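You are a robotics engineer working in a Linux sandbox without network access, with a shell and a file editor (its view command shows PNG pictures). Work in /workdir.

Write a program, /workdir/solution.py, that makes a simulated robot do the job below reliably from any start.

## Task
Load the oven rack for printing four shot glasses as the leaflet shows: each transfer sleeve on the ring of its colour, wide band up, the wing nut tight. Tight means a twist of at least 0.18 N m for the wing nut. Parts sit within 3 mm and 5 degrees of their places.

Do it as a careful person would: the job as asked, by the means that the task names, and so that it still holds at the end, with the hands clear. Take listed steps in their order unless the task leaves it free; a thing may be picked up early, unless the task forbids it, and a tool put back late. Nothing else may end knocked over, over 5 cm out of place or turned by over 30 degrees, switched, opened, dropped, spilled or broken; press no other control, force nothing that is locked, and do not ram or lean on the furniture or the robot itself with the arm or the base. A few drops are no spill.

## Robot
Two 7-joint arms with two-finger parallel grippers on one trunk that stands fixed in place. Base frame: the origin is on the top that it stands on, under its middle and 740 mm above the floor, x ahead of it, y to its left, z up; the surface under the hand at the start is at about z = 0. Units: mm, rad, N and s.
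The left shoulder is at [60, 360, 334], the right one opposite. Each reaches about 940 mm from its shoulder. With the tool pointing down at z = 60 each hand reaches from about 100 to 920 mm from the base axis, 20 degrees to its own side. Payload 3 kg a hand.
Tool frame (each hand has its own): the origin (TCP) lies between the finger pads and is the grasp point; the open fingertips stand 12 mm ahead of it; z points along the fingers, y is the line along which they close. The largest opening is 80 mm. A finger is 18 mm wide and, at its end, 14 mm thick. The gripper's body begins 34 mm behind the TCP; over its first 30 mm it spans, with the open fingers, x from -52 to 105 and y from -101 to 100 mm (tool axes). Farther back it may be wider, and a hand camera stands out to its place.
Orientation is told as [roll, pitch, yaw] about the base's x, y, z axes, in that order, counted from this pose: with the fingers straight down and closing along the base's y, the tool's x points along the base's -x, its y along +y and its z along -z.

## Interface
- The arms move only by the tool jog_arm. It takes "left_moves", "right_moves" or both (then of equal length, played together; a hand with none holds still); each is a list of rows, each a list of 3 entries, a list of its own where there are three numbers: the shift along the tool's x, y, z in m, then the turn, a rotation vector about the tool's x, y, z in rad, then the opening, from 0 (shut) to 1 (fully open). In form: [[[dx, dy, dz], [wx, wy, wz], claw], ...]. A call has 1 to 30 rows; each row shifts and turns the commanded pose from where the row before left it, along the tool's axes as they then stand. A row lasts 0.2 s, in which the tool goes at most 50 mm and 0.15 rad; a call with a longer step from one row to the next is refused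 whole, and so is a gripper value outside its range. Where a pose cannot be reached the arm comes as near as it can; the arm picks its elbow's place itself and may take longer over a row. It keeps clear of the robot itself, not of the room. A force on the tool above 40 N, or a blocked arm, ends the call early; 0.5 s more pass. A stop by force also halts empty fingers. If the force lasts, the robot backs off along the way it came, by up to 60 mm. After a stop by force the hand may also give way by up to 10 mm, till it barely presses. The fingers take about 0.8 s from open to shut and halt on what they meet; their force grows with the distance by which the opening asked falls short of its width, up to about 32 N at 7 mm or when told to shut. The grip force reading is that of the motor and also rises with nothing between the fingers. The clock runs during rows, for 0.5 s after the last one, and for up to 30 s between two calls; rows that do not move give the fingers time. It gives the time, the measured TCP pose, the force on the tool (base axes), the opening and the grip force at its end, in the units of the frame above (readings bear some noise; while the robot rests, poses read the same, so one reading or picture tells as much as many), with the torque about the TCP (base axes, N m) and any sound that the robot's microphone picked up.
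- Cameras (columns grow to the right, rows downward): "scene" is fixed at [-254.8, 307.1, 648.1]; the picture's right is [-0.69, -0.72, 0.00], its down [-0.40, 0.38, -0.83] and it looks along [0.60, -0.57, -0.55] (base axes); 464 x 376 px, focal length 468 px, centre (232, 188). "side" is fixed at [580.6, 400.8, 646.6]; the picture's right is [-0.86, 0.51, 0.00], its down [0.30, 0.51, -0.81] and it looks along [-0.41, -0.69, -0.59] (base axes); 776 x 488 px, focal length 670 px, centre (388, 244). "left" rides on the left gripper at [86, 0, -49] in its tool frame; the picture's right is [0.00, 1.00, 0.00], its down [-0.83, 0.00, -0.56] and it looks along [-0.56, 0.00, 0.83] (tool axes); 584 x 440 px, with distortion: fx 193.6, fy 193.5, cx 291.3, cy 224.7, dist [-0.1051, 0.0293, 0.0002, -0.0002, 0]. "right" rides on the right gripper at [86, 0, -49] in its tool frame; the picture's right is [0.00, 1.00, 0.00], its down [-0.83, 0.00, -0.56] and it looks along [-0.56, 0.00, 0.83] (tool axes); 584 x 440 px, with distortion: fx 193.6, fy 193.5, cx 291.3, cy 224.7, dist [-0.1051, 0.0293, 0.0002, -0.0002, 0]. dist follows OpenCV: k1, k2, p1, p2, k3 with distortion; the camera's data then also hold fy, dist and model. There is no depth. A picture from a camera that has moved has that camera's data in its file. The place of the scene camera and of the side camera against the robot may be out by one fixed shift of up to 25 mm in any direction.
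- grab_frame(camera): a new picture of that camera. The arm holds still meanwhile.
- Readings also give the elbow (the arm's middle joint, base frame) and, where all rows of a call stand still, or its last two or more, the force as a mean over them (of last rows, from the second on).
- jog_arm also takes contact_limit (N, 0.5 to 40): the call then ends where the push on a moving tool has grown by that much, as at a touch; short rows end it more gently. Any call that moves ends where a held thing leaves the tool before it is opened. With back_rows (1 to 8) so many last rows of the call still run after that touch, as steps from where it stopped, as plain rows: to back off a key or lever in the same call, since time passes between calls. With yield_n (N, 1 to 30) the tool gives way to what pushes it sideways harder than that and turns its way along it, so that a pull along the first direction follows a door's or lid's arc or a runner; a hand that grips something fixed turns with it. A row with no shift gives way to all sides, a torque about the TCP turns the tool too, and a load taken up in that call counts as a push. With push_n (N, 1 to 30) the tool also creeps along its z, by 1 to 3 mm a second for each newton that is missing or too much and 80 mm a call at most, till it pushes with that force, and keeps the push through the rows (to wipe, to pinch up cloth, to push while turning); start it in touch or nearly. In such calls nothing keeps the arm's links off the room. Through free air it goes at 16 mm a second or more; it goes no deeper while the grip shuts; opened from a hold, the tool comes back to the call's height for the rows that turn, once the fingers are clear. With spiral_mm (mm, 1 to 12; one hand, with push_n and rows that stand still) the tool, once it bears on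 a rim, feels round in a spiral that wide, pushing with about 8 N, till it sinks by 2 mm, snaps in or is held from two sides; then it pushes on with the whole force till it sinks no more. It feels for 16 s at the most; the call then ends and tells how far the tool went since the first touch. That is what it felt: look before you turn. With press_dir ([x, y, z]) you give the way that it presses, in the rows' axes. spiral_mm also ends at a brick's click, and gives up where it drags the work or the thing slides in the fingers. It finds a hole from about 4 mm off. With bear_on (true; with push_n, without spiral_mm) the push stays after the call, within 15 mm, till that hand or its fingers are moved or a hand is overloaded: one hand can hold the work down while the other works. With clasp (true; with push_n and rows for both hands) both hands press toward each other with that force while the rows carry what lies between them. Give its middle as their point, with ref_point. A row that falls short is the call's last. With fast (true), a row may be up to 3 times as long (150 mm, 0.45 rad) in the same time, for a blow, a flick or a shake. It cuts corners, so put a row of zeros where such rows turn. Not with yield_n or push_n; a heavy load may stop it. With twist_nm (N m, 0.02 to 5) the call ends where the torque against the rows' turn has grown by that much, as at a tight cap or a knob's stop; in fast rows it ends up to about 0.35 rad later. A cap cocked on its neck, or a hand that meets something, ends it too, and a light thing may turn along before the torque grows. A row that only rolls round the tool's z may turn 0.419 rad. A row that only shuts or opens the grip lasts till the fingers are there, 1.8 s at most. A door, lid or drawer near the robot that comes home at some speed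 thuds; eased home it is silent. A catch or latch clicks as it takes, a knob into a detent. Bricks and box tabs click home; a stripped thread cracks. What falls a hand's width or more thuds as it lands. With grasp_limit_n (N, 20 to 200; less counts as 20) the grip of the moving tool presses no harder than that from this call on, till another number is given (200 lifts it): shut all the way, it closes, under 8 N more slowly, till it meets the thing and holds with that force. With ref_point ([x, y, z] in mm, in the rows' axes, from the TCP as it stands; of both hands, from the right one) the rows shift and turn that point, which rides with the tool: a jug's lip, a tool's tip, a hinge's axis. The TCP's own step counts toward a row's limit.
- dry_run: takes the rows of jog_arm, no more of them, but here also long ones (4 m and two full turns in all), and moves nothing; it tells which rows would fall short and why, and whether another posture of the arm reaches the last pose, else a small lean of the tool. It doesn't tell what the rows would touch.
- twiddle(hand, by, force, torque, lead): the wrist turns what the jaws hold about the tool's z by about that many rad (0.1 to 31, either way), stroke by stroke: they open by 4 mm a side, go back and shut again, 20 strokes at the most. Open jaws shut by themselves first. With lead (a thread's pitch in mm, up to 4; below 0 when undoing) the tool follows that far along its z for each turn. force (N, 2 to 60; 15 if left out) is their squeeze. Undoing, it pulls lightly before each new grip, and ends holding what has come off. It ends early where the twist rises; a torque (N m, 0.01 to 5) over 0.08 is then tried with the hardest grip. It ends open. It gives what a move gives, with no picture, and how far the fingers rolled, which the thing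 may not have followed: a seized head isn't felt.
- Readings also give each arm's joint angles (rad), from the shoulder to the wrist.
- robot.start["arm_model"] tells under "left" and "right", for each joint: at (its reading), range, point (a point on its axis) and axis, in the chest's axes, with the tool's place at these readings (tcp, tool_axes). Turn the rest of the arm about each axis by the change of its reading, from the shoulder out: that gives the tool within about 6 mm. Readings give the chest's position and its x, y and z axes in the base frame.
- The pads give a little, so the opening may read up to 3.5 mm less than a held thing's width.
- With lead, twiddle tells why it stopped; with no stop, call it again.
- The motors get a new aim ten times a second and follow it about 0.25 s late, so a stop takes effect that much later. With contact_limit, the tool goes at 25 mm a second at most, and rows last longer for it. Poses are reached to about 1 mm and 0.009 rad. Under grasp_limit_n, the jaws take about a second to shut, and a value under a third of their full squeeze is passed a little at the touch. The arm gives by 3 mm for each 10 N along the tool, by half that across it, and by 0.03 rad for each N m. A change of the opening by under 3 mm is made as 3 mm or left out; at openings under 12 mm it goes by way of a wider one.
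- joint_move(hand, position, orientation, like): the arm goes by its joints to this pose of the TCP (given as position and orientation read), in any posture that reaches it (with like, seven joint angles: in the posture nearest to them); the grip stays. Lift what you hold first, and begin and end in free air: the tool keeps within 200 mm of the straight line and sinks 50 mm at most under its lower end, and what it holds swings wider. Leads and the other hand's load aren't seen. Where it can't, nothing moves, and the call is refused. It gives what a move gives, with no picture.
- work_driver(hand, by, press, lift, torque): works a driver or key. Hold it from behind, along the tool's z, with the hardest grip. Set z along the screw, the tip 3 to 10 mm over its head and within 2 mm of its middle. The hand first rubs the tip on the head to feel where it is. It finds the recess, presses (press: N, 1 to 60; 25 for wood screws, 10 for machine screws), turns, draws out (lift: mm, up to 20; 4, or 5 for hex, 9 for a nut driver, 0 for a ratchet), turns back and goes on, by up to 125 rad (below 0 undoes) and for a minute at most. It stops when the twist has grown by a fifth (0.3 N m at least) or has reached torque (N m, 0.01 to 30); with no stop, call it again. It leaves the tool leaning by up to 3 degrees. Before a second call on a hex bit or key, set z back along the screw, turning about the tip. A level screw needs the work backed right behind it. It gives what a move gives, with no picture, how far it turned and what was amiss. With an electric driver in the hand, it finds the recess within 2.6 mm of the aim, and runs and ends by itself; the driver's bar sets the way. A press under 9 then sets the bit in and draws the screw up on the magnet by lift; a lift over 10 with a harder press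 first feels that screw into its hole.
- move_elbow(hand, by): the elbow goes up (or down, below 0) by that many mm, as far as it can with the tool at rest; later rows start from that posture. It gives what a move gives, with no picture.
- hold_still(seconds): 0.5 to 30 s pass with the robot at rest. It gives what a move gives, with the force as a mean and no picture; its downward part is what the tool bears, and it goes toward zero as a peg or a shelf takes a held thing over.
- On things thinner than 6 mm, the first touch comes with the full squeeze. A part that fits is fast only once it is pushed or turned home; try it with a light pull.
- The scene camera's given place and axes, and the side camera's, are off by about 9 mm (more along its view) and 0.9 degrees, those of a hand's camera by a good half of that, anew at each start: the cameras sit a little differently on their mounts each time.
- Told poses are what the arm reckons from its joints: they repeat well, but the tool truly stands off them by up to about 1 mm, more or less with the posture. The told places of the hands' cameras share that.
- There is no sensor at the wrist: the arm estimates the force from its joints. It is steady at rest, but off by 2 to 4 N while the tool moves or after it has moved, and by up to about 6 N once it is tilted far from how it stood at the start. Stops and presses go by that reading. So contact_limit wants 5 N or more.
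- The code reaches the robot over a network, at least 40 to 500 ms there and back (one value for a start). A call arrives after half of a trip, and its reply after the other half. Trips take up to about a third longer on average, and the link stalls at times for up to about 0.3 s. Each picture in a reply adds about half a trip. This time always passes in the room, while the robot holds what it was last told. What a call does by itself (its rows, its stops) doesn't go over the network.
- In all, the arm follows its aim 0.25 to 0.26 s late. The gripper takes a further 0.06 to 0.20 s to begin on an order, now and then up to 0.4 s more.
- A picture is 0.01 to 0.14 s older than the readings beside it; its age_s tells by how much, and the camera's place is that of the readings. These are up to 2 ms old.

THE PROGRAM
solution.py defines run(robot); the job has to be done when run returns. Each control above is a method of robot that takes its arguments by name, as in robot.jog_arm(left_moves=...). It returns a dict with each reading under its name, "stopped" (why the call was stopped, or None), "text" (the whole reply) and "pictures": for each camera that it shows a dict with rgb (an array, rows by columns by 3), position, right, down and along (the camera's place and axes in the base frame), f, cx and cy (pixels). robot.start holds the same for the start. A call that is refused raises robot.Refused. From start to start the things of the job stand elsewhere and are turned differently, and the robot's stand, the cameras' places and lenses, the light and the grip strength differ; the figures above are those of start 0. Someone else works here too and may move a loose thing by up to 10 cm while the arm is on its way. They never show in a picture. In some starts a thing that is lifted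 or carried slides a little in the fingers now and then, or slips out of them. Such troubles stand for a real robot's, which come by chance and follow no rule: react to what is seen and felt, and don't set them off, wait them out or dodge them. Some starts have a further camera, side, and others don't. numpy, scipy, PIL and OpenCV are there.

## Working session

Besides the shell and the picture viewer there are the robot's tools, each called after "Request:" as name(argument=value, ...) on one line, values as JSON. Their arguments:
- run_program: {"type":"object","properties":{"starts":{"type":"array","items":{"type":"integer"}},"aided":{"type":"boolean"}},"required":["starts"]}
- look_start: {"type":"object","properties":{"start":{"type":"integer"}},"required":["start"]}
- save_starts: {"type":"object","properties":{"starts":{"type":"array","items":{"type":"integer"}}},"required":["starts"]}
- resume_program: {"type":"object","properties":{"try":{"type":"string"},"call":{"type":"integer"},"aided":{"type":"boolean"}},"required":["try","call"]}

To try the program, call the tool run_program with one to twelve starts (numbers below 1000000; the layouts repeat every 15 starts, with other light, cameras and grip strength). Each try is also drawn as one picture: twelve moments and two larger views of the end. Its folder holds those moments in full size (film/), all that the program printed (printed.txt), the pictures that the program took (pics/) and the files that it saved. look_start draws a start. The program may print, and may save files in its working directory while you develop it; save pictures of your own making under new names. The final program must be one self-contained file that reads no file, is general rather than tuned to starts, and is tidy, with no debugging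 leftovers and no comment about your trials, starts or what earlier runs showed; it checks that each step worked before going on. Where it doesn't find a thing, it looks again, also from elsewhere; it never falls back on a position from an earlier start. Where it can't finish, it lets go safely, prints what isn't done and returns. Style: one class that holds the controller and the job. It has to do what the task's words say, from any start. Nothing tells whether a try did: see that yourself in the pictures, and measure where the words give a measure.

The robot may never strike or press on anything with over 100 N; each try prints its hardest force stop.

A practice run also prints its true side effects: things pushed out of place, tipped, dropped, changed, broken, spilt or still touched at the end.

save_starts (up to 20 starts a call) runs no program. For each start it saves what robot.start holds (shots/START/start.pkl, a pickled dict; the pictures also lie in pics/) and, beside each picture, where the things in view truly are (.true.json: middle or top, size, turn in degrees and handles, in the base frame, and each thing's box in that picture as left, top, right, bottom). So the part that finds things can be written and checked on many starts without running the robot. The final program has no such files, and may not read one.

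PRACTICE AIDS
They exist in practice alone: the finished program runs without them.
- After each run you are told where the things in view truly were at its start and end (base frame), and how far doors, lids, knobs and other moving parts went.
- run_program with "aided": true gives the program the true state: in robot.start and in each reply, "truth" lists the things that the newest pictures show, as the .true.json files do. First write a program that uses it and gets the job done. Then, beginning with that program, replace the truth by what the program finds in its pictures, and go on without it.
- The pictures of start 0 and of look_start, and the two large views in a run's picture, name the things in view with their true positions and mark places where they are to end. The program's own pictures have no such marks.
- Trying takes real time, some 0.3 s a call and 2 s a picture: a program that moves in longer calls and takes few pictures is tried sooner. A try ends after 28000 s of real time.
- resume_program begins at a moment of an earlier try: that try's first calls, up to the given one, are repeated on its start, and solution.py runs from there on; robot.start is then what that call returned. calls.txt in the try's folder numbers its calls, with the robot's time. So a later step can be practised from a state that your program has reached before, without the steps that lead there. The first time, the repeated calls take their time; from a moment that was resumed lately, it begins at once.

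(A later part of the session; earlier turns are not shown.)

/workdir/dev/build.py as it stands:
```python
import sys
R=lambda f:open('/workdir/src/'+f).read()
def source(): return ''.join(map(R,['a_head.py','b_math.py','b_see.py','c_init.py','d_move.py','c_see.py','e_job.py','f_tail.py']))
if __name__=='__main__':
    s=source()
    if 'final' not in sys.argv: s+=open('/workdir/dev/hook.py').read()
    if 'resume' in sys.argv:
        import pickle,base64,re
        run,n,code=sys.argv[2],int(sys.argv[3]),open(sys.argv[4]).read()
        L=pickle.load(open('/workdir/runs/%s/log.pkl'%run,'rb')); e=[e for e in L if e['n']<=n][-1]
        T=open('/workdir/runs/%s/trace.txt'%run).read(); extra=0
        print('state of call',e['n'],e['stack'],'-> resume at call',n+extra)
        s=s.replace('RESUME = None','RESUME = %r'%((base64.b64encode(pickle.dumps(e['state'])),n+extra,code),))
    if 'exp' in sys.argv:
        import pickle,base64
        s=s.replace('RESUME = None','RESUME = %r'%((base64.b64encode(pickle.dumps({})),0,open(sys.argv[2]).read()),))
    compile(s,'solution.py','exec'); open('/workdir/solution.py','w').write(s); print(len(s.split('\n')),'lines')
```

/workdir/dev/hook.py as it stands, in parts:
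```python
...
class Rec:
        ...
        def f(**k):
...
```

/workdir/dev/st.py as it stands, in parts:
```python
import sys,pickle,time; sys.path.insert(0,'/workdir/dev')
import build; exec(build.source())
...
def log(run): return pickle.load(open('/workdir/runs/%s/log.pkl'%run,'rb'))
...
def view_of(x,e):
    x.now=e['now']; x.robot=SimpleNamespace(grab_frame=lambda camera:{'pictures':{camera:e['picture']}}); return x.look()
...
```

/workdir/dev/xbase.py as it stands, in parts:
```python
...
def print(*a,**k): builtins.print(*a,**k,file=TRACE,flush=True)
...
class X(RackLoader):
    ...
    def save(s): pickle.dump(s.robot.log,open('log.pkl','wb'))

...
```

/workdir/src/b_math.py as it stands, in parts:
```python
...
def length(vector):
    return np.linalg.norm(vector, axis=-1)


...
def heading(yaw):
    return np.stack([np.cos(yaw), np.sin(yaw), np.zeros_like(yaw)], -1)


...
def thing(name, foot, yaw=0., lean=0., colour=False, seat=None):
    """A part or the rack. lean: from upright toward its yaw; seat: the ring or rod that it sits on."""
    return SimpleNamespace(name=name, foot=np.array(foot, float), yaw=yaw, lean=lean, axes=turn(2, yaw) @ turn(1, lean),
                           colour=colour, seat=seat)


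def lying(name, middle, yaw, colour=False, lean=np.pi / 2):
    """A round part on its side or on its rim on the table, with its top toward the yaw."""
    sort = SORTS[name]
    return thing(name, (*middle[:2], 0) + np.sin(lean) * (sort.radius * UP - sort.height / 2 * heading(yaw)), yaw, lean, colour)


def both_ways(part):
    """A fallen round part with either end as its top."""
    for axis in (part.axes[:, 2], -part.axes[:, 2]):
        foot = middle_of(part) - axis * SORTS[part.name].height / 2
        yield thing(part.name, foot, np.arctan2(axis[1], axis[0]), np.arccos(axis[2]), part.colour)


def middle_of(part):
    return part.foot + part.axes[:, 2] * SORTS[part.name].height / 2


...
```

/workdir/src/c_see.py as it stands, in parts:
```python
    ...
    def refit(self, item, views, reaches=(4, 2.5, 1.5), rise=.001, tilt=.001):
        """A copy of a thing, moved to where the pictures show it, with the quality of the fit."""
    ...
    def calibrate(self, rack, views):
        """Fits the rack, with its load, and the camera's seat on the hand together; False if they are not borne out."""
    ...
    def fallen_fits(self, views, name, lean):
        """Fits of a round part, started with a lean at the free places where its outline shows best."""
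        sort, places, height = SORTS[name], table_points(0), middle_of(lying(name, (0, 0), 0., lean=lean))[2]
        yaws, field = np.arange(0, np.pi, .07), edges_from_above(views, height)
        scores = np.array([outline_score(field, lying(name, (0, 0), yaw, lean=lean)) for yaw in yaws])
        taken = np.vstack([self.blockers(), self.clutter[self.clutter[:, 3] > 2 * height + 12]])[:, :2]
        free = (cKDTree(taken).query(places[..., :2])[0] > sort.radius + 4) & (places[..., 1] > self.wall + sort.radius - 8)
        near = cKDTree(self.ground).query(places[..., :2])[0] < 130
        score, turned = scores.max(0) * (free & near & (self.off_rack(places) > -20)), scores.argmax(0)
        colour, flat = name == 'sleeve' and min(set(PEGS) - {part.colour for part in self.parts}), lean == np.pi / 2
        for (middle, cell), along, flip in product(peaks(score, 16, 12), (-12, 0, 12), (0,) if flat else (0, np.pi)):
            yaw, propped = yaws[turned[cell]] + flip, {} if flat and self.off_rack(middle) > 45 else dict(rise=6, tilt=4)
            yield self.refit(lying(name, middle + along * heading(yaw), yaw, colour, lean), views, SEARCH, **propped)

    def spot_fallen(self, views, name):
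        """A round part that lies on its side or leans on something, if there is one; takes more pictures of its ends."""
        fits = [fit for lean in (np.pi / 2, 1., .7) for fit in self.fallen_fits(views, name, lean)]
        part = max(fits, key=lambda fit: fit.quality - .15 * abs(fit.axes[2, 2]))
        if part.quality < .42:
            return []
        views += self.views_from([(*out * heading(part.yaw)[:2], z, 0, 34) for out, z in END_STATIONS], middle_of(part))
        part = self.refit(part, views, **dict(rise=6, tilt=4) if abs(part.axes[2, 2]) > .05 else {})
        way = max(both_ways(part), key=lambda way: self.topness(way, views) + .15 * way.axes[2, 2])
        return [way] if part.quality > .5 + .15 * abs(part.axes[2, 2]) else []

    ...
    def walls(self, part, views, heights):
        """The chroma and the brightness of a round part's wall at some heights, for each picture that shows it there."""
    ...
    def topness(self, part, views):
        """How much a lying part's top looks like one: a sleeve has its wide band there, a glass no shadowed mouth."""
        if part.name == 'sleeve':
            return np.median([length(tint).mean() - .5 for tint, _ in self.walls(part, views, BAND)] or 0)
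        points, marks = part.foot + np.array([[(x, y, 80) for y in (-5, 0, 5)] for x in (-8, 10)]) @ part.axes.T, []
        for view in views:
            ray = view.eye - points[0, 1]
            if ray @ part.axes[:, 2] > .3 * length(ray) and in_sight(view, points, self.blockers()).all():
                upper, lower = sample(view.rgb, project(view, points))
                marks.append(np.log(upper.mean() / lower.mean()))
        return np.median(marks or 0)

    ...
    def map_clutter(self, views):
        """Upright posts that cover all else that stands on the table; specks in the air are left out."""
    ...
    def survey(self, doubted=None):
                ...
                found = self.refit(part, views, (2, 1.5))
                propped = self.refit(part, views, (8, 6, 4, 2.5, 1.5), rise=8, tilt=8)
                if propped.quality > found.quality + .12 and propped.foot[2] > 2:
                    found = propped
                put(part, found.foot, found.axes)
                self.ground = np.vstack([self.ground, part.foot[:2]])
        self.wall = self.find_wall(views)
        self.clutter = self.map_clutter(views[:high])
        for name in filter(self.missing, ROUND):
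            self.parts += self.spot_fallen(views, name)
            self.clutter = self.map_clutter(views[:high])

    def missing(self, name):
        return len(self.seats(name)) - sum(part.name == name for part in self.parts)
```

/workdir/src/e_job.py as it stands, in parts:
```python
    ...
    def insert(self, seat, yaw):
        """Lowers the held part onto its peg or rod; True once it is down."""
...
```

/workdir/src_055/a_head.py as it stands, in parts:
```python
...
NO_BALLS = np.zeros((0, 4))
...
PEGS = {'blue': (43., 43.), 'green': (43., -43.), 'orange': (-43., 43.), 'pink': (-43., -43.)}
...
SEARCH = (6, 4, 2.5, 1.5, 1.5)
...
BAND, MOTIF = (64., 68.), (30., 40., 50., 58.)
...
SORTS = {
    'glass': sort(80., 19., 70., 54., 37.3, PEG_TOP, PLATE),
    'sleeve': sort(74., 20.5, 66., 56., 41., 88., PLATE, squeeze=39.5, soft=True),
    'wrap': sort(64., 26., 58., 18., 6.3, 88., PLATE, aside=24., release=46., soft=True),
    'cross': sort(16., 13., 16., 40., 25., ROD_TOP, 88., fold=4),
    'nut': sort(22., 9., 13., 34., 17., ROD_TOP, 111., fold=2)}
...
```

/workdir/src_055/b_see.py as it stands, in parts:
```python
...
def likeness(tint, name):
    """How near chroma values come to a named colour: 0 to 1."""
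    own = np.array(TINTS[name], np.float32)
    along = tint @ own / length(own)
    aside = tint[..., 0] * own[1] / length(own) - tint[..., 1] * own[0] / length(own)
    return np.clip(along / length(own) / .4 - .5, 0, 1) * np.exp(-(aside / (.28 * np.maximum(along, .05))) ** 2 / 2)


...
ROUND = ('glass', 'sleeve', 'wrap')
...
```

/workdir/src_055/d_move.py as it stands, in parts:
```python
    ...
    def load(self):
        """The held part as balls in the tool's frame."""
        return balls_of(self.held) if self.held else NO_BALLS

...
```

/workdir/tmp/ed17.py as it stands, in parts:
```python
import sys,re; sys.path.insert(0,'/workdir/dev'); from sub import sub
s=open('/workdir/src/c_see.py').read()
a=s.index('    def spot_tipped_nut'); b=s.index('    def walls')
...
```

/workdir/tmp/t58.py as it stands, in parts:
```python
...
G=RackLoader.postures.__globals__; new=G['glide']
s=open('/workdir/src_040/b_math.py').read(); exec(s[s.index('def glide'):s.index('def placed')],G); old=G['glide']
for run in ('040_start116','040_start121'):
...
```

```bash
cd /workdir; cp -r src src_063; python - <<'E'
import sys; sys.path.insert(0,'/workdir/dev'); from sub import sub
sub('b_math.py','''def both_ways(part):
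    """A fallen round part with either end as its top."""
    for axis in (part.axes[:, 2], -part.axes[:, 2]):
        foot = middle_of(part) - axis * SORTS[part.name].height / 2
        yield thing(part.name, foot, np.arctan2(axis[1], axis[0]), np.arccos(axis[2]), part.colour)
''','''def both_ways(part, colours):
    """A fallen round part with either end as its top, in each of some colours."""
    for axis, colour in product((part.axes[:, 2], -part.axes[:, 2]), colours):
        foot = middle_of(part) - axis * SORTS[part.name].height / 2
        yield thing(part.name, foot, np.arctan2(axis[1], axis[0]), np.arccos(axis[2]), colour)
''','''def lying(name, middle, yaw, colour=False, lean=np.pi / 2):''','''def lying(name, middle, yaw, lean=np.pi / 2):''',
'''heading(yaw)), yaw, lean, colour)''','''heading(yaw)), yaw, lean)''')
sub('c_see.py','''        colour, flat = name == 'sleeve' and min(set(PEGS) - {part.colour for part in self.parts}), lean == np.pi / 2
''','''        flat = lean == np.pi / 2
''','''yaw, colour, lean), views, SEARCH''','''yaw, lean), views, SEARCH''',
'''        way = max(both_ways(part), key=lambda way: self.topness(way, views) + .15 * way.axes[2, 2])
''','''        colours = sorted(set(PEGS) - {other.colour for other in self.parts}) if name == 'sleeve' else [False]
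        way = max(both_ways(part, colours), key=lambda way: self.topness(way, views) + .15 * way.axes[2, 2])
''','''np.median([length(tint).mean() - .5 for tint, _ in self.walls(part, views, BAND)] or 0)''',
'''np.median([likeness(tint, part.colour).mean() for tint, _ in self.walls(part, views, BAND)] or 0)''',
'''        for name in filter(self.missing, ROUND):
''','''        for name in [name for name in ROUND for _ in range(self.missing(name))]:
''')
E
grep -n "lean=lean" src/*.py
cat > /tmp/j.py <<'E'
exec(open('/workdir/dev/st.py').read())
for run,name in [('059_start84','sleeve'),('062_start90','sleeve'),('056_start182','sleeve')]:
    L=log(run)
    ks=[k for k,e in enumerate(L) if 'spot_fallen' in e['stack']]
    print(run,[(k,L[k]['n']) for k in ks])
    del L
E
python /tmp/j.py; grep -n "STEP\|spot_fallen" runs/059_start84/trace.txt | cut -c1-220 | head -40
```

```text
src/b_math.py:152:    return SimpleNamespace(name=name, foot=np.array(foot, float), yaw=yaw, lean=lean, axes=turn(2, yaw) @ turn(1, lean),
src/c_see.py:146:        sort, places, height = SORTS[name], table_points(0), middle_of(lying(name, (0, 0), 0., lean=lean))[2]
src/c_see.py:148:        scores = np.array([outline_score(field, lying(name, (0, 0), yaw, lean=lean)) for yaw in yaws])
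282:STEP drop glass [ 228.04 -538.57  123.39] tilt 7
378:  < spot_fallen [17] glass = [<glass [ 218.72 -569.1    19.  ] y-84 tilt90.0>] (124s)
394:  < spot_fallen [19] sleeve = [<sleeve:blue [ 313.62 -634.71   20.5 ] y-19 tilt90.0>] (114s)
830:STEP loaded glass
1009:STEP drop sleeve [ 428.41 -513.07  124.47] tilt 1
1106:  < spot_fallen [18] sleeve = [<sleeve:blue [ 415.11 -496.38   22.42] y138 tilt90.8>] (106s)
1387:  < spot_fallen [15] sleeve = [] (110s)
1484:  < spot_fallen [16] sleeve = [] (84s)
1579:  < spot_fallen [15] sleeve = [] (62s)
1676:  < spot_fallen [16] sleeve = [] (43s)
1773:  < spot_fallen [16] sleeve = [] (42s)
1887:  < spot_fallen [20] sleeve = [] (42s)
1987:  < spot_fallen [16] sleeve = [] (23s)
2084:  < spot_fallen [16] sleeve = [] (21s)Traceback (most recent call last):
  File "/tmp/j.py", line 3, in <module>
    L=log(run)
  File "<string>", line 4, in log
EOFError: Ran out of input
```

```bash
cd /workdir; sed -i 's/0\., lean=lean))\[2\]/0., lean))[2]/; s/yaw, lean=lean)) for yaw/yaw, lean)) for yaw/' src/c_see.py; ls -la runs/059_start84 runs/060_start84 | head -40; cat dev/hook.py; sed -n 1106,1400p runs/059_start84/trace.txt | grep -v "JM extra\|< refit\|joint r\|pic \[" | cut -c1-200 | head -70
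```

```text
runs/059_start84:
total 1668
drwxr-xr-x   4 agent agent   4096 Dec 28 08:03 .
drwxr-xr-x 264 agent agent  12288 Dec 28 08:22 ..
-rw-r--r--   1 agent agent  16467 Jan  1  1970 calls.txt
drwxr-xr-x   2 agent agent   4096 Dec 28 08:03 film
-rw-r--r--   1 agent agent 527147 Jan  1  1970 film.png
-rw-r--r--   1 agent agent 771515 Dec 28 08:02 log.pkl
drwxr-xr-x   2 agent agent  20480 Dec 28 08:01 pics
-rw-r--r--   1 agent agent    712 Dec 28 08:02 printed.txt
-rw-r--r--   1 agent agent  96946 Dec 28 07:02 solution.py
-rw-r--r--   1 agent agent 232750 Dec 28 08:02 trace.txt

runs/060_start84:
total 13664
drwxr-xr-x   4 agent agent     4096 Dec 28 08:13 .
drwxr-xr-x 264 agent agent    12288 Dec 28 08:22 ..
-rw-r--r--   1 agent agent     8446 Jan  1  1970 calls.txt
drwxr-xr-x   2 agent agent     4096 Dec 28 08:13 film
-rw-r--r--   1 agent agent   512853 Jan  1  1970 film.png
-rw-r--r--   1 agent agent 13311763 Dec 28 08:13 log.pkl
drwxr-xr-x   2 agent agent     4096 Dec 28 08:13 pics
-rw-r--r--   1 agent agent        0 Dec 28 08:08 printed.txt
-rw-r--r--   1 agent agent    97668 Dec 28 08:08 solution.py
-rw-r--r--   1 agent agent    20286 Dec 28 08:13 state.pkl
-rw-r--r--   1 agent agent     5749 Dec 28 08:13 trace.txt


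# ---------- development hook ----------
import pickle, time, builtins, traceback, copy as _copy
np.set_printoptions(precision=2, suppress=True, linewidth=240)
_T = open('trace.txt', 'w')
def say(*a): builtins.print(*a, file=_T, flush=True)
def _brief(o):
    if isinstance(o, SimpleNamespace):
        if hasattr(o, 'rgb'): return 'view'
        if hasattr(o, 'name'): return '<%s%s %s y%.0f%s%s%s>' % (o.name, ':' + o.colour if getattr(o, 'colour', 0) else '', o.foot, np.degrees(o.yaw), ' tilt%.1f' % np.degrees(np.arccos(min(o.axes[2, 2], 1))) if o.axes[2, 2] < .99999 else '', ' q%.2f' % o.quality if hasattr(o, 'quality') else '', ' @' + o.seat if o.seat else '')
        return '{' + ' '.join('%s=%s' % (k, _brief(v)) for k, v in vars(o).items() if k not in ('q',)) + '}'
    if isinstance(o, (list, tuple)): return '[' + ' '.join(map(_brief, o)) + ']' if len(o) < 6 else '[%d]' % len(o)
    if isinstance(o, np.ndarray): return str(o) if o.size < 10 and o.ndim < 2 else 'arr%s' % (o.shape,)
    if isinstance(o, (float, np.floating)): return '%.2f' % o
    return str(o)
class Rec:
    def __init__(s, r): s.r = r; s.Refused = r.Refused; s.start = r.start; s.n = 0; s.log = []; s.last = 'right'; s.seen = {}; s.truth = []; s.sounds = []
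    def __getattr__(s, name):
        def f(**k):
            cpu = min(time.process_time() - getattr(s, 'cpu0') if 'cpu0' in vars(s) else 0, 30); was = s.ctl.now; t0 = vars(s).get('t0', 0)
            try: o = getattr(s.r, name)(**k)
            except s.r.Refused as e:
                say('      REFUSED', name, k.get('position'), str(e)[:160]); raise
            s.n += 1; s.t0 = o.get('t', t0)
            if name == 'joint_move':
                dq = np.subtract(o[k['hand'] + '_joint angles'], was[k['hand'] + '_joint angles']); extra = o['t'] - t0 - cpu - 1.04 - 1.4 * abs(dq).max(); off = abs(np.subtract(o[k['hand'] + '_joint angles'], k['like'])).max()
                say('      JM extra %.1f cpu %.1f dq %.2f off %.2f' % (extra, cpu, abs(dq).max(), off))
            if name == 'grab_frame':
                c = s.ctl; s.truth = o.get('truth') or []
                s.log.append(dict(n=s.n, picture=o['pictures'][k['camera']], now={a: b for a, b in c.now.items() if a != 'pictures'}, truth=s.truth, stack=list(STACK),
                                  state=_copy.deepcopy({a: b for a, b in vars(c).items() if a not in ('robot', 'now') and not callable(b)})))
                say('      #%d pic [%d]' % (s.n, len(s.log) - 1))
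                for t in [t for t in s.truth if 'yaw' in t and 'tilt' in t]:
                    old = s.seen.setdefault(t['name'], [])
                    if not any(length(np.subtract(t['centre'], p[0])) < 1.8 and abs(t['tilt'] - p[1]) < 2 for p in old):
                        if len(s.log) > 8: say('        TRUTH', t['name'], t['centre'], 'yaw', t['yaw'], 'tilt', t['tilt'], t['foot_top_z'])
                        old.append((t['centre'], t['tilt']))
            else:
                if name == 'dry_run': say('      dry', o.get('text')); return o
                h = k.get('hand') or ('left' if 'left_moves' in k else 'right' if 'right_moves' in k else s.last); s.last = h
                ex = {a: b for a, b in k.items() if a not in ('left_moves', 'right_moves', 'hand', 'position', 'orientation', 'like')}
                more = {a: b for a, b in o.items() if not a.startswith(('left', 'right', 'chest', 'stop')) and a not in ('t', 'stopped', 'text', 'pictures', 'truth')}
                say('      #%d %s %s t%.0f' % (s.n, name[:5], h[0], o['t']), o[h + '_position'], np.degrees(o[h + '_orientation']).round().astype(int).tolist(), 'F', o[h + '_force'], 'Tz', o[h + '_wrist_torque'][2], 'w', o[h + '_width'], o[h + '_finger_force'],
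                    *(['q', np.round(o[h + '_joint angles'], 1).tolist()] if 'like' in k else []), ex or '', ('STOP ' + str(o['stopped'])[:150]) if o['stopped'] else '', more or '')
            s.cpu0 = time.process_time()
            return o
        return f
STACK = []
def _wrap(name, fn):
    def g(self, *a, **k):
        if name in LOUD: say('%s> %s %s' % (' ' * len(STACK), name, ' '.join(map(_brief, a))))
        STACK.append(name); t = time.time()
        try: r = fn(self, *a, **k)
        finally: STACK.pop()
        if not (name == 'refit' and ('survey' in STACK or 'unchanged' in STACK)): say('%s< %s %s = %s%s' % (' ' * len(STACK), name, '' if name in LOUD else ' '.join(map(_brief, a)), _brief(r), ' (%.0fs)' % (time.time() - t) if time.time() - t > 3 else ''))
        return r
    return g
MUTE = set('floor_ways rings_agree in_place open_seats topness walls reading other_arm load roll pose joints jog line grip on_rack posts room_gap arm_ease postures strokes travel_ease route leg swing travel look blockers off_rack missing seats move_rack goal run has_slid carry_to hangs held_pose'.split())
LOUD = set('rescue plan_next plan_clearing withdraw survey transfer fetch insert deliver tighten shift_rack relay set_down inspect'.split())
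for _n, _f in list(vars(RackLoader).items()):
    if callable(_f) and not _n.startswith('_') and _n not in MUTE: setattr(RackLoader, _n, _wrap(_n, _f))
RESUME = None
def run(robot):
    rec = Rec(robot); x = rec.ctl = RackLoader(rec); t = time.time()
    try:
        if RESUME:
            import base64; vars(x).update(pickle.loads(base64.b64decode(RESUME[0]))); rec.n = RESUME[1]; exec(RESUME[2], dict(globals(), x=x, rec=rec))
        else: x.run()
    except Exception: say(traceback.format_exc()); raise
    finally:
        say('END real %.0f s, robot %.0f s, %d calls, %d pics' % (time.time() - t, x.now['t'], rec.n, len(rec.log)))
        pickle.dump(rec.log, open('log.pkl', 'wb')); pickle.dump({a: b for a, b in vars(x).items() if a not in ('robot', 'now') and not callable(b)}, open('state.pkl', 'wb'))
  < spot_fallen [18] sleeve = [<sleeve:blue [ 415.11 -496.38   22.42] y138 tilt90.8>] (106s)
  < map_clutter [8] = arr(502, 4) (80s)
 < survey  = None (381s)
  > plan_next sleeve
   < plan_transfer <sleeve:blue [ 415.11 -496.38   22.42] y138 tilt90.8> <sleeve [ 305.54 -324.48    8.62] y-1 @blue> = None (7s)
   > relay <sleeve:blue [ 415.11 -496.38   22.42] y138 tilt90.8> <sleeve [ 305.54 -324.48    8.62] y-1 @blue> 0
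    < free_spots <sleeve:blue [ 415.11 -496.38   22.42] y138 tilt90.8> = [12]
    < access <sleeve:blue [ 415.11 -496.38   22.42] y138 tilt90.8> [13] arr(595, 4) = 2.52
    < access <sleeve [ 160. -595.    0.] y-67> [{sort={height=74.00 radius=20.50 hold=59.20 opening=56.00 width=41.00 entry=88.00 seat=8.00 aside=0.00 squeeze=39.50 release=8.00 fold=48 soft=True} pit
    < access <sleeve [ 235. -580.    0.] y-51> [{sort={height=74.00 radius=20.50 hold=59.20 opening=56.00 width=41.00 entry=88.00 seat=8.00 aside=0.00 squeeze=39.50 release=8.00 fold=48 soft=True} pit
    < access <sleeve [ 235. -535.    0.] y-45> [{sort={height=74.00 radius=20.50 hold=59.20 opening=56.00 width=41.00 entry=88.00 seat=8.00 aside=0.00 squeeze=39.50 release=8.00 fold=48 soft=True} pit
    < access <sleeve [ 250. -625.    0.] y-54> [{sort={height=74.00 radius=20.50 hold=59.20 opening=56.00 width=41.00 entry=88.00 seat=8.00 aside=0.00 squeeze=39.50 release=8.00 fold=48 soft=True} pit
    < access <sleeve [ 415. -445.    0.] y-13> [{sort={height=74.00 radius=20.50 hold=59.20 opening=56.00 width=41.00 entry=88.00 seat=8.00 aside=0.00 squeeze=39.50 release=8.00 fold=48 soft=True} pit
    < access <sleeve [ 415. -400.    0.] y-6> [{sort={height=74.00 radius=20.50 hold=59.20 opening=56.00 width=41.00 entry=88.00 seat=8.00 aside=0.00 squeeze=39.50 release=8.00 fold=48 soft=True} pitc
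    < access <sleeve [ 430. -595.    0.] y-32> [{sort={height=74.00 radius=20.50 hold=59.20 opening=56.00 width=41.00 entry=88.00 seat=8.00 aside=0.00 squeeze=39.50 release=8.00 fold=48 soft=True} pit
    < access <sleeve [ 415. -265.    0.] y15> [{sort={height=74.00 radius=20.50 hold=59.20 opening=56.00 width=41.00 entry=88.00 seat=8.00 aside=0.00 squeeze=39.50 release=8.00 fold=48 soft=True} pitc
    < access <sleeve [ 280. -505.    0.] y-33> [{sort={height=74.00 radius=20.50 hold=59.20 opening=56.00 width=41.00 entry=88.00 seat=8.00 aside=0.00 squeeze=39.50 release=8.00 fold=48 soft=True} pit
    < access <sleeve [ 430. -520.    0.] y-23> [{sort={height=74.00 radius=20.50 hold=59.20 opening=56.00 width=41.00 entry=88.00 seat=8.00 aside=0.00 squeeze=39.50 release=8.00 fold=48 soft=True} pit
    < access <sleeve [ 280. -550.    0.] y-41> [{sort={height=74.00 radius=20.50 hold=59.20 opening=56.00 width=41.00 entry=88.00 seat=8.00 aside=0.00 squeeze=39.50 release=8.00 fold=48 soft=True} pit
    < access <sleeve [ 370. -535.    0.] y-29> [{sort={height=74.00 radius=20.50 hold=59.20 opening=56.00 width=41.00 entry=88.00 seat=8.00 aside=0.00 squeeze=39.50 release=8.00 fold=48 soft=True} pit
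    < plan_transfer <sleeve:blue [ 415.11 -496.38   22.42] y138 tilt90.8> <sleeve [ 160. -595.    0.] y-67> = None
    < plan_transfer <sleeve:blue [ 415.11 -496.38   22.42] y138 tilt90.8> <sleeve [ 235. -580.    0.] y-51> = None
    < plan_transfer <sleeve:blue [ 415.11 -496.38   22.42] y138 tilt90.8> <sleeve [ 235. -535.    0.] y-45> = None
    < plan_transfer <sleeve:blue [ 415.11 -496.38   22.42] y138 tilt90.8> <sleeve [ 250. -625.    0.] y-54> = None
    < plan_transfer <sleeve:blue [ 415.11 -496.38   22.42] y138 tilt90.8> <sleeve [ 415. -445.    0.] y-13> = None (6s)
    < plan_transfer <sleeve:blue [ 415.11 -496.38   22.42] y138 tilt90.8> <sleeve [ 415. -400.    0.] y-6> = None (7s)
    < plan_transfer <sleeve:blue [ 415.11 -496.38   22.42] y138 tilt90.8> <sleeve [ 430. -595.    0.] y-32> = None (3s)
    < plan_transfer <sleeve:blue [ 415.11 -496.38   22.42] y138 tilt90.8> <sleeve [ 415. -265.    0.] y15> = None (8s)
    < plan_transfer <sleeve:blue [ 415.11 -496.38   22.42] y138 tilt90.8> <sleeve [ 280. -505.    0.] y-33> = None (4s)
    < plan_transfer <sleeve:blue [ 415.11 -496.38   22.42] y138 tilt90.8> <sleeve [ 430. -520.    0.] y-23> = None (5s)
    < plan_transfer <sleeve:blue [ 415.11 -496.38   22.42] y138 tilt90.8> <sleeve [ 280. -550.    0.] y-41> = None
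    < plan_transfer <sleeve:blue [ 415.11 -496.38   22.42] y138 tilt90.8> <sleeve [ 370. -535.    0.] y-29> = None (4s)
    < plan_transfer <sleeve:blue [ 415.11 -496.38   22.42] y138 tilt90.8> <sleeve [ 123.  -595.    20.5] y0 tilt90.0> = None
    < plan_transfer <sleeve:blue [ 415.11 -496.38   22.42] y138 tilt90.8> <sleeve [ 127.96 -613.5    20.5 ] y30 tilt90.0> = None
    < plan_transfer <sleeve:blue [ 415.11 -496.38   22.42] y138 tilt90.8> <sleeve [ 141.5  -627.04   20.5 ] y60 tilt90.0> = None
    < plan_transfer <sleeve:blue [ 415.11 -496.38   22.42] y138 tilt90.8> <sleeve [ 160.  -632.    20.5] y90 tilt90.0> = None
    < plan_transfer <sleeve:blue [ 415.11 -496.38   22.42] y138 tilt90.8> <sleeve [ 178.5  -627.04   20.5 ] y120 tilt90.0> = None
    < plan_transfer <sleeve:blue [ 415.11 -496.38   22.42] y138 tilt90.8> <sleeve [ 192.04 -613.5    20.5 ] y150 tilt90.0> = None
    < plan_transfer <sleeve:blue [ 415.11 -496.38   22.42] y138 tilt90.8> <sleeve [ 197.  -595.    20.5] y180 tilt90.0> = None
    < plan_transfer <sleeve:blue [ 415.11 -496.38   22.42] y138 tilt90.8> <sleeve [ 192.04 -576.5    20.5 ] y210 tilt90.0> = {sort={height=74.00 radius=20.50 hold=14.80 opening=56.00 width=41.00 entry
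    < plan_transfer <sleeve [ 192.04 -576.5    20.5 ] y210 tilt90.0> <sleeve [ 160. -595.    0.] y-67> <sleeve:blue [ 415.11 -496.38   22.42] y138 tilt90.8> = None
    < plan_transfer <sleeve:blue [ 415.11 -496.38   22.42] y138 tilt90.8> <sleeve [ 178.5  -562.96   20.5 ] y240 tilt90.0> = {sort={height=74.00 radius=20.50 hold=14.80 opening=56.00 width=41.00 entry
    < plan_transfer <sleeve [ 178.5  -562.96   20.5 ] y240 tilt90.0> <sleeve [ 160. -595.    0.] y-67> <sleeve:blue [ 415.11 -496.38   22.42] y138 tilt90.8> = None
    < plan_transfer <sleeve:blue [ 415.11 -496.38   22.42] y138 tilt90.8> <sleeve [ 160.  -558.    20.5] y270 tilt90.0> = None
    < plan_transfer <sleeve:blue [ 415.11 -496.38   22.42] y138 tilt90.8> <sleeve [ 141.5  -562.96   20.5 ] y300 tilt90.0> = None
    < plan_transfer <sleeve:blue [ 415.11 -496.38   22.42] y138 tilt90.8> <sleeve [ 127.96 -576.5    20.5 ] y330 tilt90.0> = None
    < plan_transfer <sleeve:blue [ 415.11 -496.38   22.42] y138 tilt90.8> <sleeve [ 198.  -580.    20.5] y0 tilt90.0> = {sort={height=74.00 radius=20.50 hold=14.80 opening=56.00 width=41.00 entry=88.0
    < plan_transfer <sleeve [ 198.  -580.    20.5] y0 tilt90.0> <sleeve [ 160. -595.    0.] y-67> <sleeve:blue [ 415.11 -496.38   22.42] y138 tilt90.8> = {sort={height=74.00 radius=20.50 hold=59.20 op
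   < relay  = [<sleeve [ 198.  -580.    20.5] y0 tilt90.0> {sort={height=74.00 radius=20.50 hold=14.80 opening=56.00 width=41.00 entry=88.00 seat=8.00 aside=0.00 squeeze=39.50 release=8.00 fold=48 sof
  < plan_next  = [<sleeve:blue [ 415.11 -496.38   22.42] y138 tilt90.8> <sleeve [ 198.  -580.    20.5] y0 tilt90.0> {sort={height=74.00 radius=20.50 hold=14.80 opening=56.00 width=41.00 entry=88.00 se
  > transfer <sleeve:blue [ 415.11 -496.38   22.42] y138 tilt90.8> <sleeve [ 198.  -580.    20.5] y0 tilt90.0> {sort={height=74.00 radius=20.50 hold=14.80 opening=56.00 width=41.00 entry=88.00 seat=8.
   > fetch <sleeve:blue [ 415.11 -496.38   22.42] y138 tilt90.8> {sort={height=74.00 radius=20.50 hold=14.80 opening=56.00 width=41.00 entry=88.00 seat=8.00 aside=0.00 squeeze=39.50 release=8.00 fold=
      #403 jog_a r t790 [403.7, -486.2, 170.4] [0, 1, 138] F [0.0, 0.7, 0.8] Tz 0.01 w 56.2 0.0   
    < sight <sleeve:blue [ 415.25 -496.5    22.42] y139 tilt90.8> = True
      #405 jog_a r t792 [404.6, -486.7, 51.8] [0, 1, 139] F [-0.1, 1.1, 0.2] Tz -0.03 w 56.2 0.0   
    < sight <sleeve:blue [ 415.07 -497.3    22.42] y138 tilt90.8> = True
      #407 jog_a r t793 [403.5, -487.1, 49.5] [0, 1, 138] F [-0.4, 0.4, -1.3] Tz 0.03 w 56.2 0.0   
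      #408 jog_a r t795 [404.2, -487.5, 26.5] [0, 1, 138] F [-0.4, 0.1, -0.6] Tz 0.14 w 56.2 0.1 {'contact_limit': 7}  
      #409 jog_a r t796 [404.2, -487.5, 26.6] [0, 1, 138] F [-0.4, 0.1, -0.6] Tz 0.15 w 40.6 3.1   
      #410 jog_a r t798 [404.6, -487.7, 52.9] [0, 0, 138] F [-0.8, 2.0, 0.5] Tz 0.02 w 40.6 2.8   
      #411 jog_a r t800 [402.8, -487.0, 170.2] [0, 1, 138] F [0.9, 1.1, 0.2] Tz 0.02 w 40.6 3.4   
        TRUTH sunrise transfer sleeve [386.0, -472.0, 164.0] yaw -132.0 tilt 90 [135.0, 193.0]
    < measure_held view = None
   < fetch  = True (17s)
   > deliver <sleeve:blue [ 415.07 -497.3    22.42] y138 tilt90.8> <sleeve [ 198.  -580.    20.5] y0 tilt90.0> {yaw=0.00 pitch=0.00 ease=0.44 hover=[ 278. -580.  165.]} 0.00
        TRUTH sunrise transfer sleeve [315.0, -580.0, 164.0] yaw 91.0 tilt 90 [135.0, 193.0]
     < measure_held view = None
      #419 jog_a r t811 [213.0, -579.2, 50.8] [0, 1, -1] F [0.6, 0.5, 0.5] Tz 0.11 w 40.6 3.1   
      #420 jog_a r t813 [212.1, -580.5, 25.5] [0, 1, -1] F [-0.2, 0.5, 0.8] Tz 0.17 w 40.6 2.7 {'contact_limit': 6}  
    < stand [ 198.  -580.    20.5] 0.00 = True (4s)
```

```bash
cd /workdir; sed -n '1,2100p' runs/059_start84/trace.txt | grep -n "TRUTH.*wave\|TRUTH.*sunrise\|> survey\|find_wall\|spot_fallen" | cut -c1-170 | head -70; ls runs/059_start84/pics | sed -n '1,8p'; sed -n 1040,1106p runs/059_start84/trace.txt | grep "pic \[" | tr -d '\n'
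```

```text
7:> survey 
46: < find_wall [9] = -680.50
288: > survey glass
293:        TRUTH wave transfer sleeve [349.0, -646.0, 21.0] yaw -109.0 tilt 90 [-7.0, 49.0]
360:  < find_wall [15] = -689.50 (3s)
378:  < spot_fallen [17] glass = [<glass [ 218.72 -569.1    19.  ] y-84 tilt90.0>] (124s)
394:  < spot_fallen [19] sleeve = [<sleeve:blue [ 313.62 -634.71   20.5 ] y-19 tilt90.0>] (114s)
1003:        TRUTH sunrise transfer sleeve [401.0, -544.0, 143.0] yaw -95.0 tilt 0 [105.0, 180.0]
1015: > survey sleeve
1021:        TRUTH sunrise transfer sleeve [388.0, -472.0, 21.0] yaw -132.0 tilt 90 [-8.0, 49.0]
1094:  < find_wall [16] = -691.00 (4s)
1106:  < spot_fallen [18] sleeve = [<sleeve:blue [ 415.11 -496.38   22.42] y138 tilt90.8>] (106s)
1178:        TRUTH sunrise transfer sleeve [386.0, -472.0, 164.0] yaw -132.0 tilt 90 [135.0, 193.0]
1193:        TRUTH sunrise transfer sleeve [315.0, -580.0, 164.0] yaw 91.0 tilt 90 [135.0, 193.0]
1202:        TRUTH sunrise transfer sleeve [235.0, -581.0, 21.0] yaw 90.0 tilt 90 [-8.0, 49.0]
1230:        TRUTH sunrise transfer sleeve [276.0, -579.0, 166.0] yaw 91.0 tilt 89 [136.0, 195.0]
1245:        TRUTH sunrise transfer sleeve [306.0, -324.0, 155.0] yaw -5.0 tilt 1 [118.0, 193.0]
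1252:        TRUTH sunrise transfer sleeve [306.0, -325.0, 133.0] yaw -5.0 tilt 1 [95.0, 171.0]
1276:        TRUTH sunrise transfer sleeve [306.0, -325.0, 45.0] yaw -4.0 tilt 0 [8.0, 82.0]
1306: > survey sleeve
1382:  < find_wall [15] = -691.00
1387:  < spot_fallen [15] sleeve = [] (110s)
1409: > survey sleeve
1479:  < find_wall [16] = -691.00 (3s)
1484:  < spot_fallen [16] sleeve = [] (84s)
1506: > survey sleeve
1573:  < find_wall [15] = -691.00
1579:  < spot_fallen [15] sleeve = [] (62s)
1601: > survey sleeve
1671:  < find_wall [16] = -691.00
1676:  < spot_fallen [16] sleeve = [] (43s)
1698: > survey sleeve
1768:  < find_wall [16] = -691.00
1773:  < spot_fallen [16] sleeve = [] (42s)
1795: > survey sleeve
1865:  < find_wall [16] = -691.00
1887:  < spot_fallen [20] sleeve = [] (42s)
1909: > survey sleeve
1981:  < find_wall [16] = -691.00
1987:  < spot_fallen [16] sleeve = [] (23s)
2009: > survey sleeve
2079:  < find_wall [16] = -691.00
2084:  < spot_fallen [16] sleeve = [] (21s)
000_left.json
000_left.png
000_right.json
000_right.png
000_scene.json
000_scene.png
000_side.json
000_side.png
      #372 pic [108]      #374 pic [109]      #376 pic [110]      #378 pic [111]      #380 pic [112]      #382 pic [113]      #384 pic [114]      #387 pic [115]      #390 pic [116]      #393 pic [117]      #395 pic [118]      #397 pic [119]      #399 pic [120]
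```

```bash
cd /workdir; ls runs/059_start84/pics | sed -n '9,14p;228,236p'; f=$(ls runs/059_start84/pics/*right.json | sed -n 20p); cat $f; echo; for r in 288,394 1015,1106 1306,1387; do sed -n ${r}p runs/059_start84/trace.txt | grep "pic \[" | sed 's/ *#//; s/ pic.*//' | tr '\n' ' '; echo; done; sed -n 1306,1390p runs/059_start84/trace.txt | grep -v "JM extra\|< refit\|joint r\|pic \[" | cut -c1-260
```

```text
007_right.json
007_right.png
010_right.json
010_right.png
012_right.json
012_right.png
418_right.png
420_right.json
420_right.png
422_right.json
422_right.png
424_right.json
424_right.png
426_right.json
426_right.png
{"position": [392.2, -460.5, 193.2], "right": [-0.9241, 0.3821, 0.0037], "down": [0.3784, 0.9163, -0.1308], "along": [-0.0533, -0.1195, -0.9914], "f": 193.6, "cx": 291.3, "cy": 224.7, "fy": 193.5, "dist": [-0.1051, 0.0293, 0.0002, -0.0002, 0], "model": "radial", "age_s": 0.032}
123 125 127 129 131 133 135 137 139 141 143 145 147 151 153 158 160 163 166 
360 364 366 368 370 372 374 376 378 380 382 384 387 390 393 395 397 399 
458 462 464 466 468 470 472 474 476 478 480 482 484 487 489 
 > survey sleeve
  < views_from [8] [  8.93  19.06 -12.61] = [8] (15s)
   < calibrate <rack [ 262.22 -367.41    1.26] y-1 q0.90> [8] = True
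  < find_rack [8] = True
  < views_from [[30 -40 260 -45 40] [90 0 250 0 52] [10 0 230 0 30] [30 50 260 55 40]] [ 262.19 -366.72    1.26] = [view view view] (4s)
  < calibrate <rack [ 262.19 -366.72    1.26] y-1> [11] = True
  < shows <sleeve:pink [ 218.72 -409.24    9.06] y-98 q0.95 @pink> [11] = True
  < shows <sleeve:green [ 305.11 -409.79    9.58] y-98 q0.94 @green> [11] = True
  < shows <sleeve:blue [ 305.7  -324.06    8.62] y-151 @blue> [11] = False
  < spot_parts [11] sleeve 2 = [] (5s)
  < spot_parts [11] wrap 4 = [<wrap [ 225.29 -245.73    0.  ] y0 q1.02> <wrap [ 301.53 -237.09    0.  ] y-0 q0.96> <wrap [ 220.88 -172.47    0.  ] y-0 q0.96> <wrap [ 311.01 -140.33    0.  ] y0 q0.92>] (6s)
  < spot_parts [11] cross 1 = [<cross [ 412.58 -200.17    0.  ] y48 q1.09>] (8s)
  < spot_parts [11] nut 1 = [<nut [ 376.72 -327.89    0.  ] y148 q0.91>] (7s)
  < views_from [[230 -480 300 0 34] [390 -480 300 0 34] [420 -340 300 0 34] [400 -200 300 0 34] [230 -170 300 45 34]] [  8.93  19.06 -12.61] = [view view view view] (8s)
  < spot_parts [15] sleeve 2 = [] (3s)
  < spot_parts [15] wrap 4 = [<wrap [ 225.23 -245.73    0.  ] y0 q0.99> <wrap [ 301.5  -236.95    0.  ] y-0 q0.97> <wrap [ 220.88 -172.48    0.  ] y-0 q0.97> <wrap [ 311.   -140.28    0.  ] y-0 q0.95>] (5s)
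  < spot_parts [15] cross 1 = [<cross [ 412.58 -200.01    0.  ] y48 q1.06>] (4s)
  < spot_parts [15] nut 1 = [<nut [ 376.65 -327.88    0.  ] y148 q0.94>] (7s)
  < views_from [] [  8.93  19.06 -12.61] = []
  < find_wall [15] = -691.00
  < map_clutter [8] = arr(512, 4) (69s)
   < fallen_fits [15] sleeve 1.57 = <generator object RackLoader.fallen_fits at 0x7f62289f0b80>
   < fallen_fits [15] sleeve 1.00 = <generator object RackLoader.fallen_fits at 0x7f62289f0b80>
   < fallen_fits [15] sleeve 0.70 = <generator object RackLoader.fallen_fits at 0x7f62289f0b80>
  < spot_fallen [15] sleeve = [] (110s)
  < map_clutter [8] = arr(512, 4) (75s)
 < survey  = None (333s)
  > plan_next sleeve
```

```bash
cd /workdir; cat > /tmp/k.py <<'E'
exec(open('/workdir/dev/st.py').read())
import json,glob
from PIL import Image
def views_of(x,run,ns):
    out=[]
    for n in ns:
        p=json.load(open('/workdir/runs/%s/pics/%03d_right.json'%(run,n))); p={k:np.array(v) if isinstance(v,list) else v for k,v in p.items()}
        p['rgb']=np.array(Image.open('/workdir/runs/%s/pics/%03d_right.png'%(run,n)).convert('RGB'))
        v=view_of(x,dict(now=x.now,picture=p)); v.robot=NO_BALLS+0; out.append(v)
    return out
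E
ls runs/059_start84/pics | grep png | sed 's/_right.png//' | tr '\n' ' ' | cut -c1-900; python - <<'E'
from PIL import Image
ims=[Image.open('/workdir/runs/059_start84/pics/%03d_right.png'%n) for n in (458,476,482,484)] if 0 else None
E
```

```text
000_left.png 000 000_scene.png 000_side.png 007 010 012 014 017 019 021 024 027 031 043 047 049 057 064 066 073 077 079 086 093 096 098 105 108 110 118 121 123 130 133 136 142 148 150 152 155 157 159 161 163 166 168 170 173 175 179 181 188 190 194 197 201 203 209 212 219 224 226 232 235 242 246 248 254 256 262 268 271 277 282 289 292 294 300 304 306 308 311 317 319 321 323 325 328 330 337 342 344 346 348 355 360 362 368 372 374 376 378 386 389 391 397 403 407 410 412 414 416 418 420 422 424 426 428 431 435 438 440 443 445 451 453 459 465 471 475 477 484 490 492 494 496 502 507 511 513 515 518 520 522 524 526 528 530 532 534 537 539 542 544 546 548 550 552 554 556 558 560 562 564 566 569 572 574 578 580 582 584 586 588 590 592 594 596 598 600 602 605 607 610 612 614 616 618 620 622 624 626 628 630 632 634 637 640 642 645 647 649 651 653 655 657 659 661 663 665 667 670 672 674 677 681 683 
```

```bash
cd /workdir; for r in 288,394 1015,1106 1306,1387; do sed -n ${r}p runs/059_start84/trace.txt | grep "pic \[" | sed 's/.*pic \[//; s/\].*//' | tr '\n' ' '; echo; done; grep -c "pic \[" runs/059_start84/trace.txt; ls runs/059_start84/pics | grep -c "right.png"
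cat >> /tmp/k.py <<'E'
run='059_start84'
N=sorted(int(f.split('/')[-1][:3]) for f in glob.glob('/workdir/runs/%s/pics/*_right.png'%run))[1:]
E
python - <<'E'
exec(open('/tmp/k.py').read())
print(len(N))
E
grep "pic \[" runs/059_start84/trace.txt | sed 's/ *#//; s/ pic.*//' | tr '\n' ' ' | cut -c1-700
```

```text
33 34 35 36 37 38 39 40 41 42 43 44 45 46 47 48 49 50 51 
103 104 105 106 107 108 109 110 111 112 113 114 115 116 117 118 119 120 
134 135 136 137 138 139 140 141 142 143 144 145 146 147 148 
264
265
264
6 8 10 12 14 16 18 20 22 25 35 38 40 46 51 53 59 62 64 70 75 77 79 85 88 90 96 99 101 107 110 112 118 123 125 127 129 131 133 135 137 139 141 143 145 147 151 153 158 160 163 166 169 171 177 180 186 190 192 198 201 207 210 212 218 220 226 231 233 239 244 250 253 255 261 265 267 269 271 277 279 281 283 285 288 290 296 301 303 305 307 314 318 320 326 330 332 334 336 343 346 348 354 360 364 366 368 370 372 374 376 378 380 382 384 387 390 393 395 397 399 404 406 412 418 424 428 430 436 441 443 445 447 453 458 462 464 466 468 470 472 474 476 478 480 482 484 487 489 491 493 495 497 499 501 503 505 507 509 511 513 515 518 521 523 526 528 530 532 534 536 538 540 542 544 546 548 550 553 555 557 559 56
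```

```bash
cd /workdir; python - <<'E'
exec(open('/tmp/k.py').read())
print(N[134:149])
ims=[np.array(Image.open('/workdir/runs/%s/pics/%03d_right.png'%(run,N[k])).convert('RGB')) for k in (134,141,145,146)]
Image.fromarray(np.vstack([np.hstack(ims[:2]),np.hstack(ims[2:])])).save('/tmp/v.png')
E
```

```text
[507, 511, 513, 515, 518, 520, 522, 524, 526, 528, 530, 532, 534, 537, 539]
```

View /tmp/v.png

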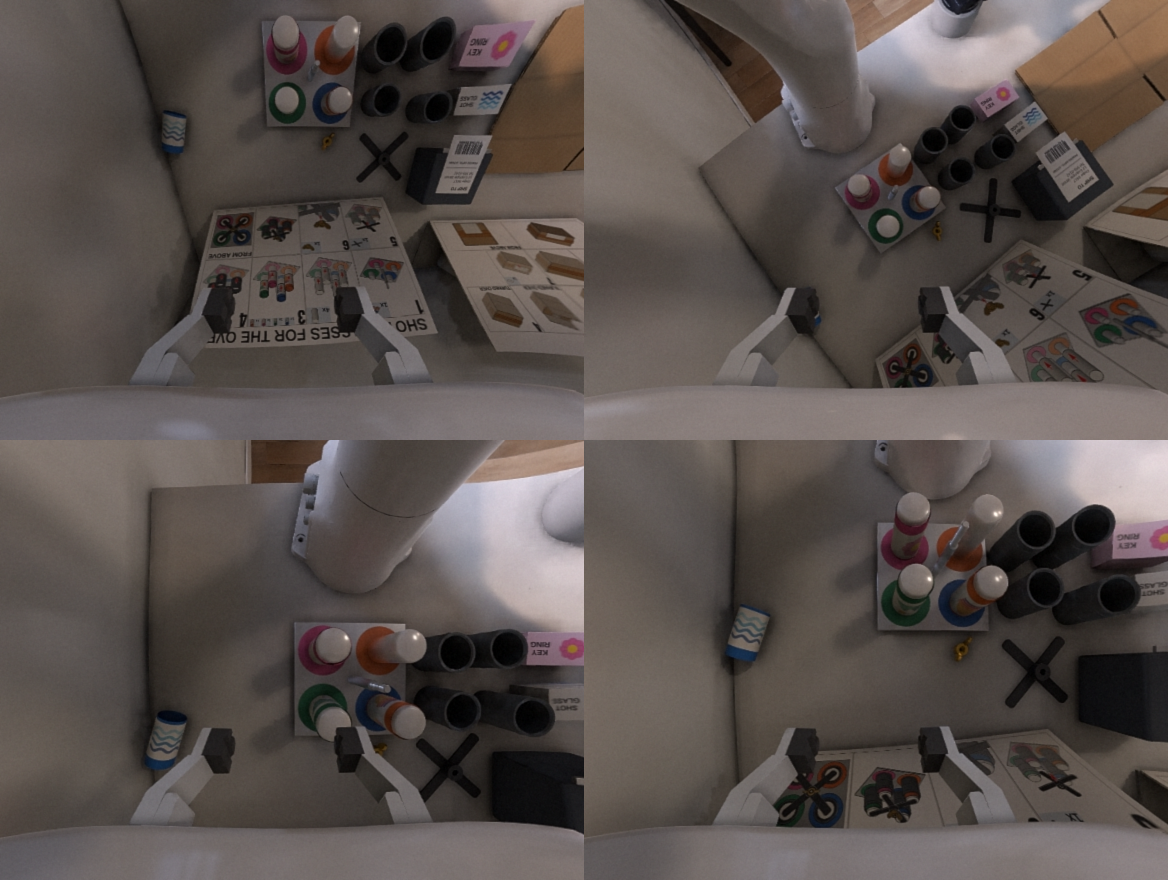

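```bash
cd /workdir; cat >> /tmp/k.py <<'E'
x=at('060_start84'); print(x.mount, x.rack.foot, x.ground.round())
x.hand='right'; x.held=None
views=views_of(x,run,N[134:149])
E
cat > /tmp/l.py <<'E'
exec(open('/tmp/k.py').read())
x.parts=[p for p in x.parts if p.seat]
print(x.calibrate(thing('rack',(262.2,-366.7,1.26),x.rack.yaw),views),x.mount)
x.wall=-691.
x.clutter=x.map_clutter(views[:8]); print(x.clutter[length(x.clutter[:,:2]-(349,-646))<70].round())
print(cKDTree(x.ground).query((349,-646)))
pickle.dump((vars(x).copy()|{'robot':None},views),open('/tmp/st84.pkl','wb'))
fits=sorted(x.fallen_fits(views,'sleeve',np.pi/2),key=lambda f:-f.quality)
print([(middle_of(f).round(),round(f.quality,2)) for f in fits[:5]])
print(x.refit(lying('sleeve',np.array([349,-646,0.]),np.radians(-19)),views,SEARCH))
E
time python /tmp/l.py
```

```text
{'right': array([ 4.63, -1.81, -4.96, -0.04, -0.36,  1.23]), 'left': array([0., 0., 0., 0., 0., 0.])} [ 262.04 -367.38    0.  ] [[ 361. -553.]
 [ 264. -606.]
 [ 181. -594.]
 [ 405. -625.]
 [ 221. -173.]
 [ 225. -247.]
 [ 301. -238.]
 [ 310. -141.]
 [ 412. -201.]
 [ 376. -328.]
 [ 402. -434.]
 [ 226. -507.]
 [ 298. -518.]
 [ 428. -517.]
 [ 292. -667.]
 [ 428. -513.]
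 [ 311. -141.]
 [ 226. -247.]
 [ 221. -173.]
 [ 301. -238.]
 [ 412. -201.]
 [ 376. -328.]]
True {'right': array([ 4.93, -1.39, -5.88, -0.01, -0.29,  1.27]), 'left': array([0., 0., 0., 0., 0., 0.])}
[[ 378. -653.    9.   49.]
 [ 358. -641.    9.   49.]
 [ 320. -634.    9.   47.]
 [ 319. -647.    9.   47.]
 [ 336. -640.    9.   47.]
 [ 374. -631.    9.   46.]
 [ 362. -653.    9.   46.]
 [ 324. -618.    9.   46.]
 [ 348. -653.    9.   46.]
 [ 349. -630.    9.   45.]
 [ 348. -666.    9.   44.]
 [ 334. -653.    9.   44.]
 [ 307. -633.    8.   42.]
 [ 371. -666.    8.   42.]
 [ 324. -663.    8.   40.]
 [ 360. -625.    8.   38.]
 [ 338. -623.    8.   38.]
 [ 304. -646.    8.   34.]
 [ 385. -638.    7.   24.]
 [ 337. -610.    7.   15.]]
(59.80802621722272, 3)
[(array([214., -62.,  20.]), np.float64(0.4)), (array([215., -45.,  20.]), np.float64(0.38)), (array([ 326., -650.,   20.]), np.float64(0.37)), (array([224., -66.,  21.]), np.float64(0.37)), (array([ 352., -486.,   -2.]), np.float64(0.36))]
namespace(name='sleeve', foot=array([ 312.87, -633.18,   20.5 ]), yaw=np.float64(-0.3373456288063226), lean=1.5707963267948966, axes=array([[ 0.  ,  0.33,  0.94],
       [-0.  ,  0.94, -0.33],
       [-1.  , -0.  ,  0.  ]]), colour=False, seat=None, quality=np.float64(0.6537236729281487))
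real	0m20.204s
user	0m25.095s
sys	0m3.095s
```

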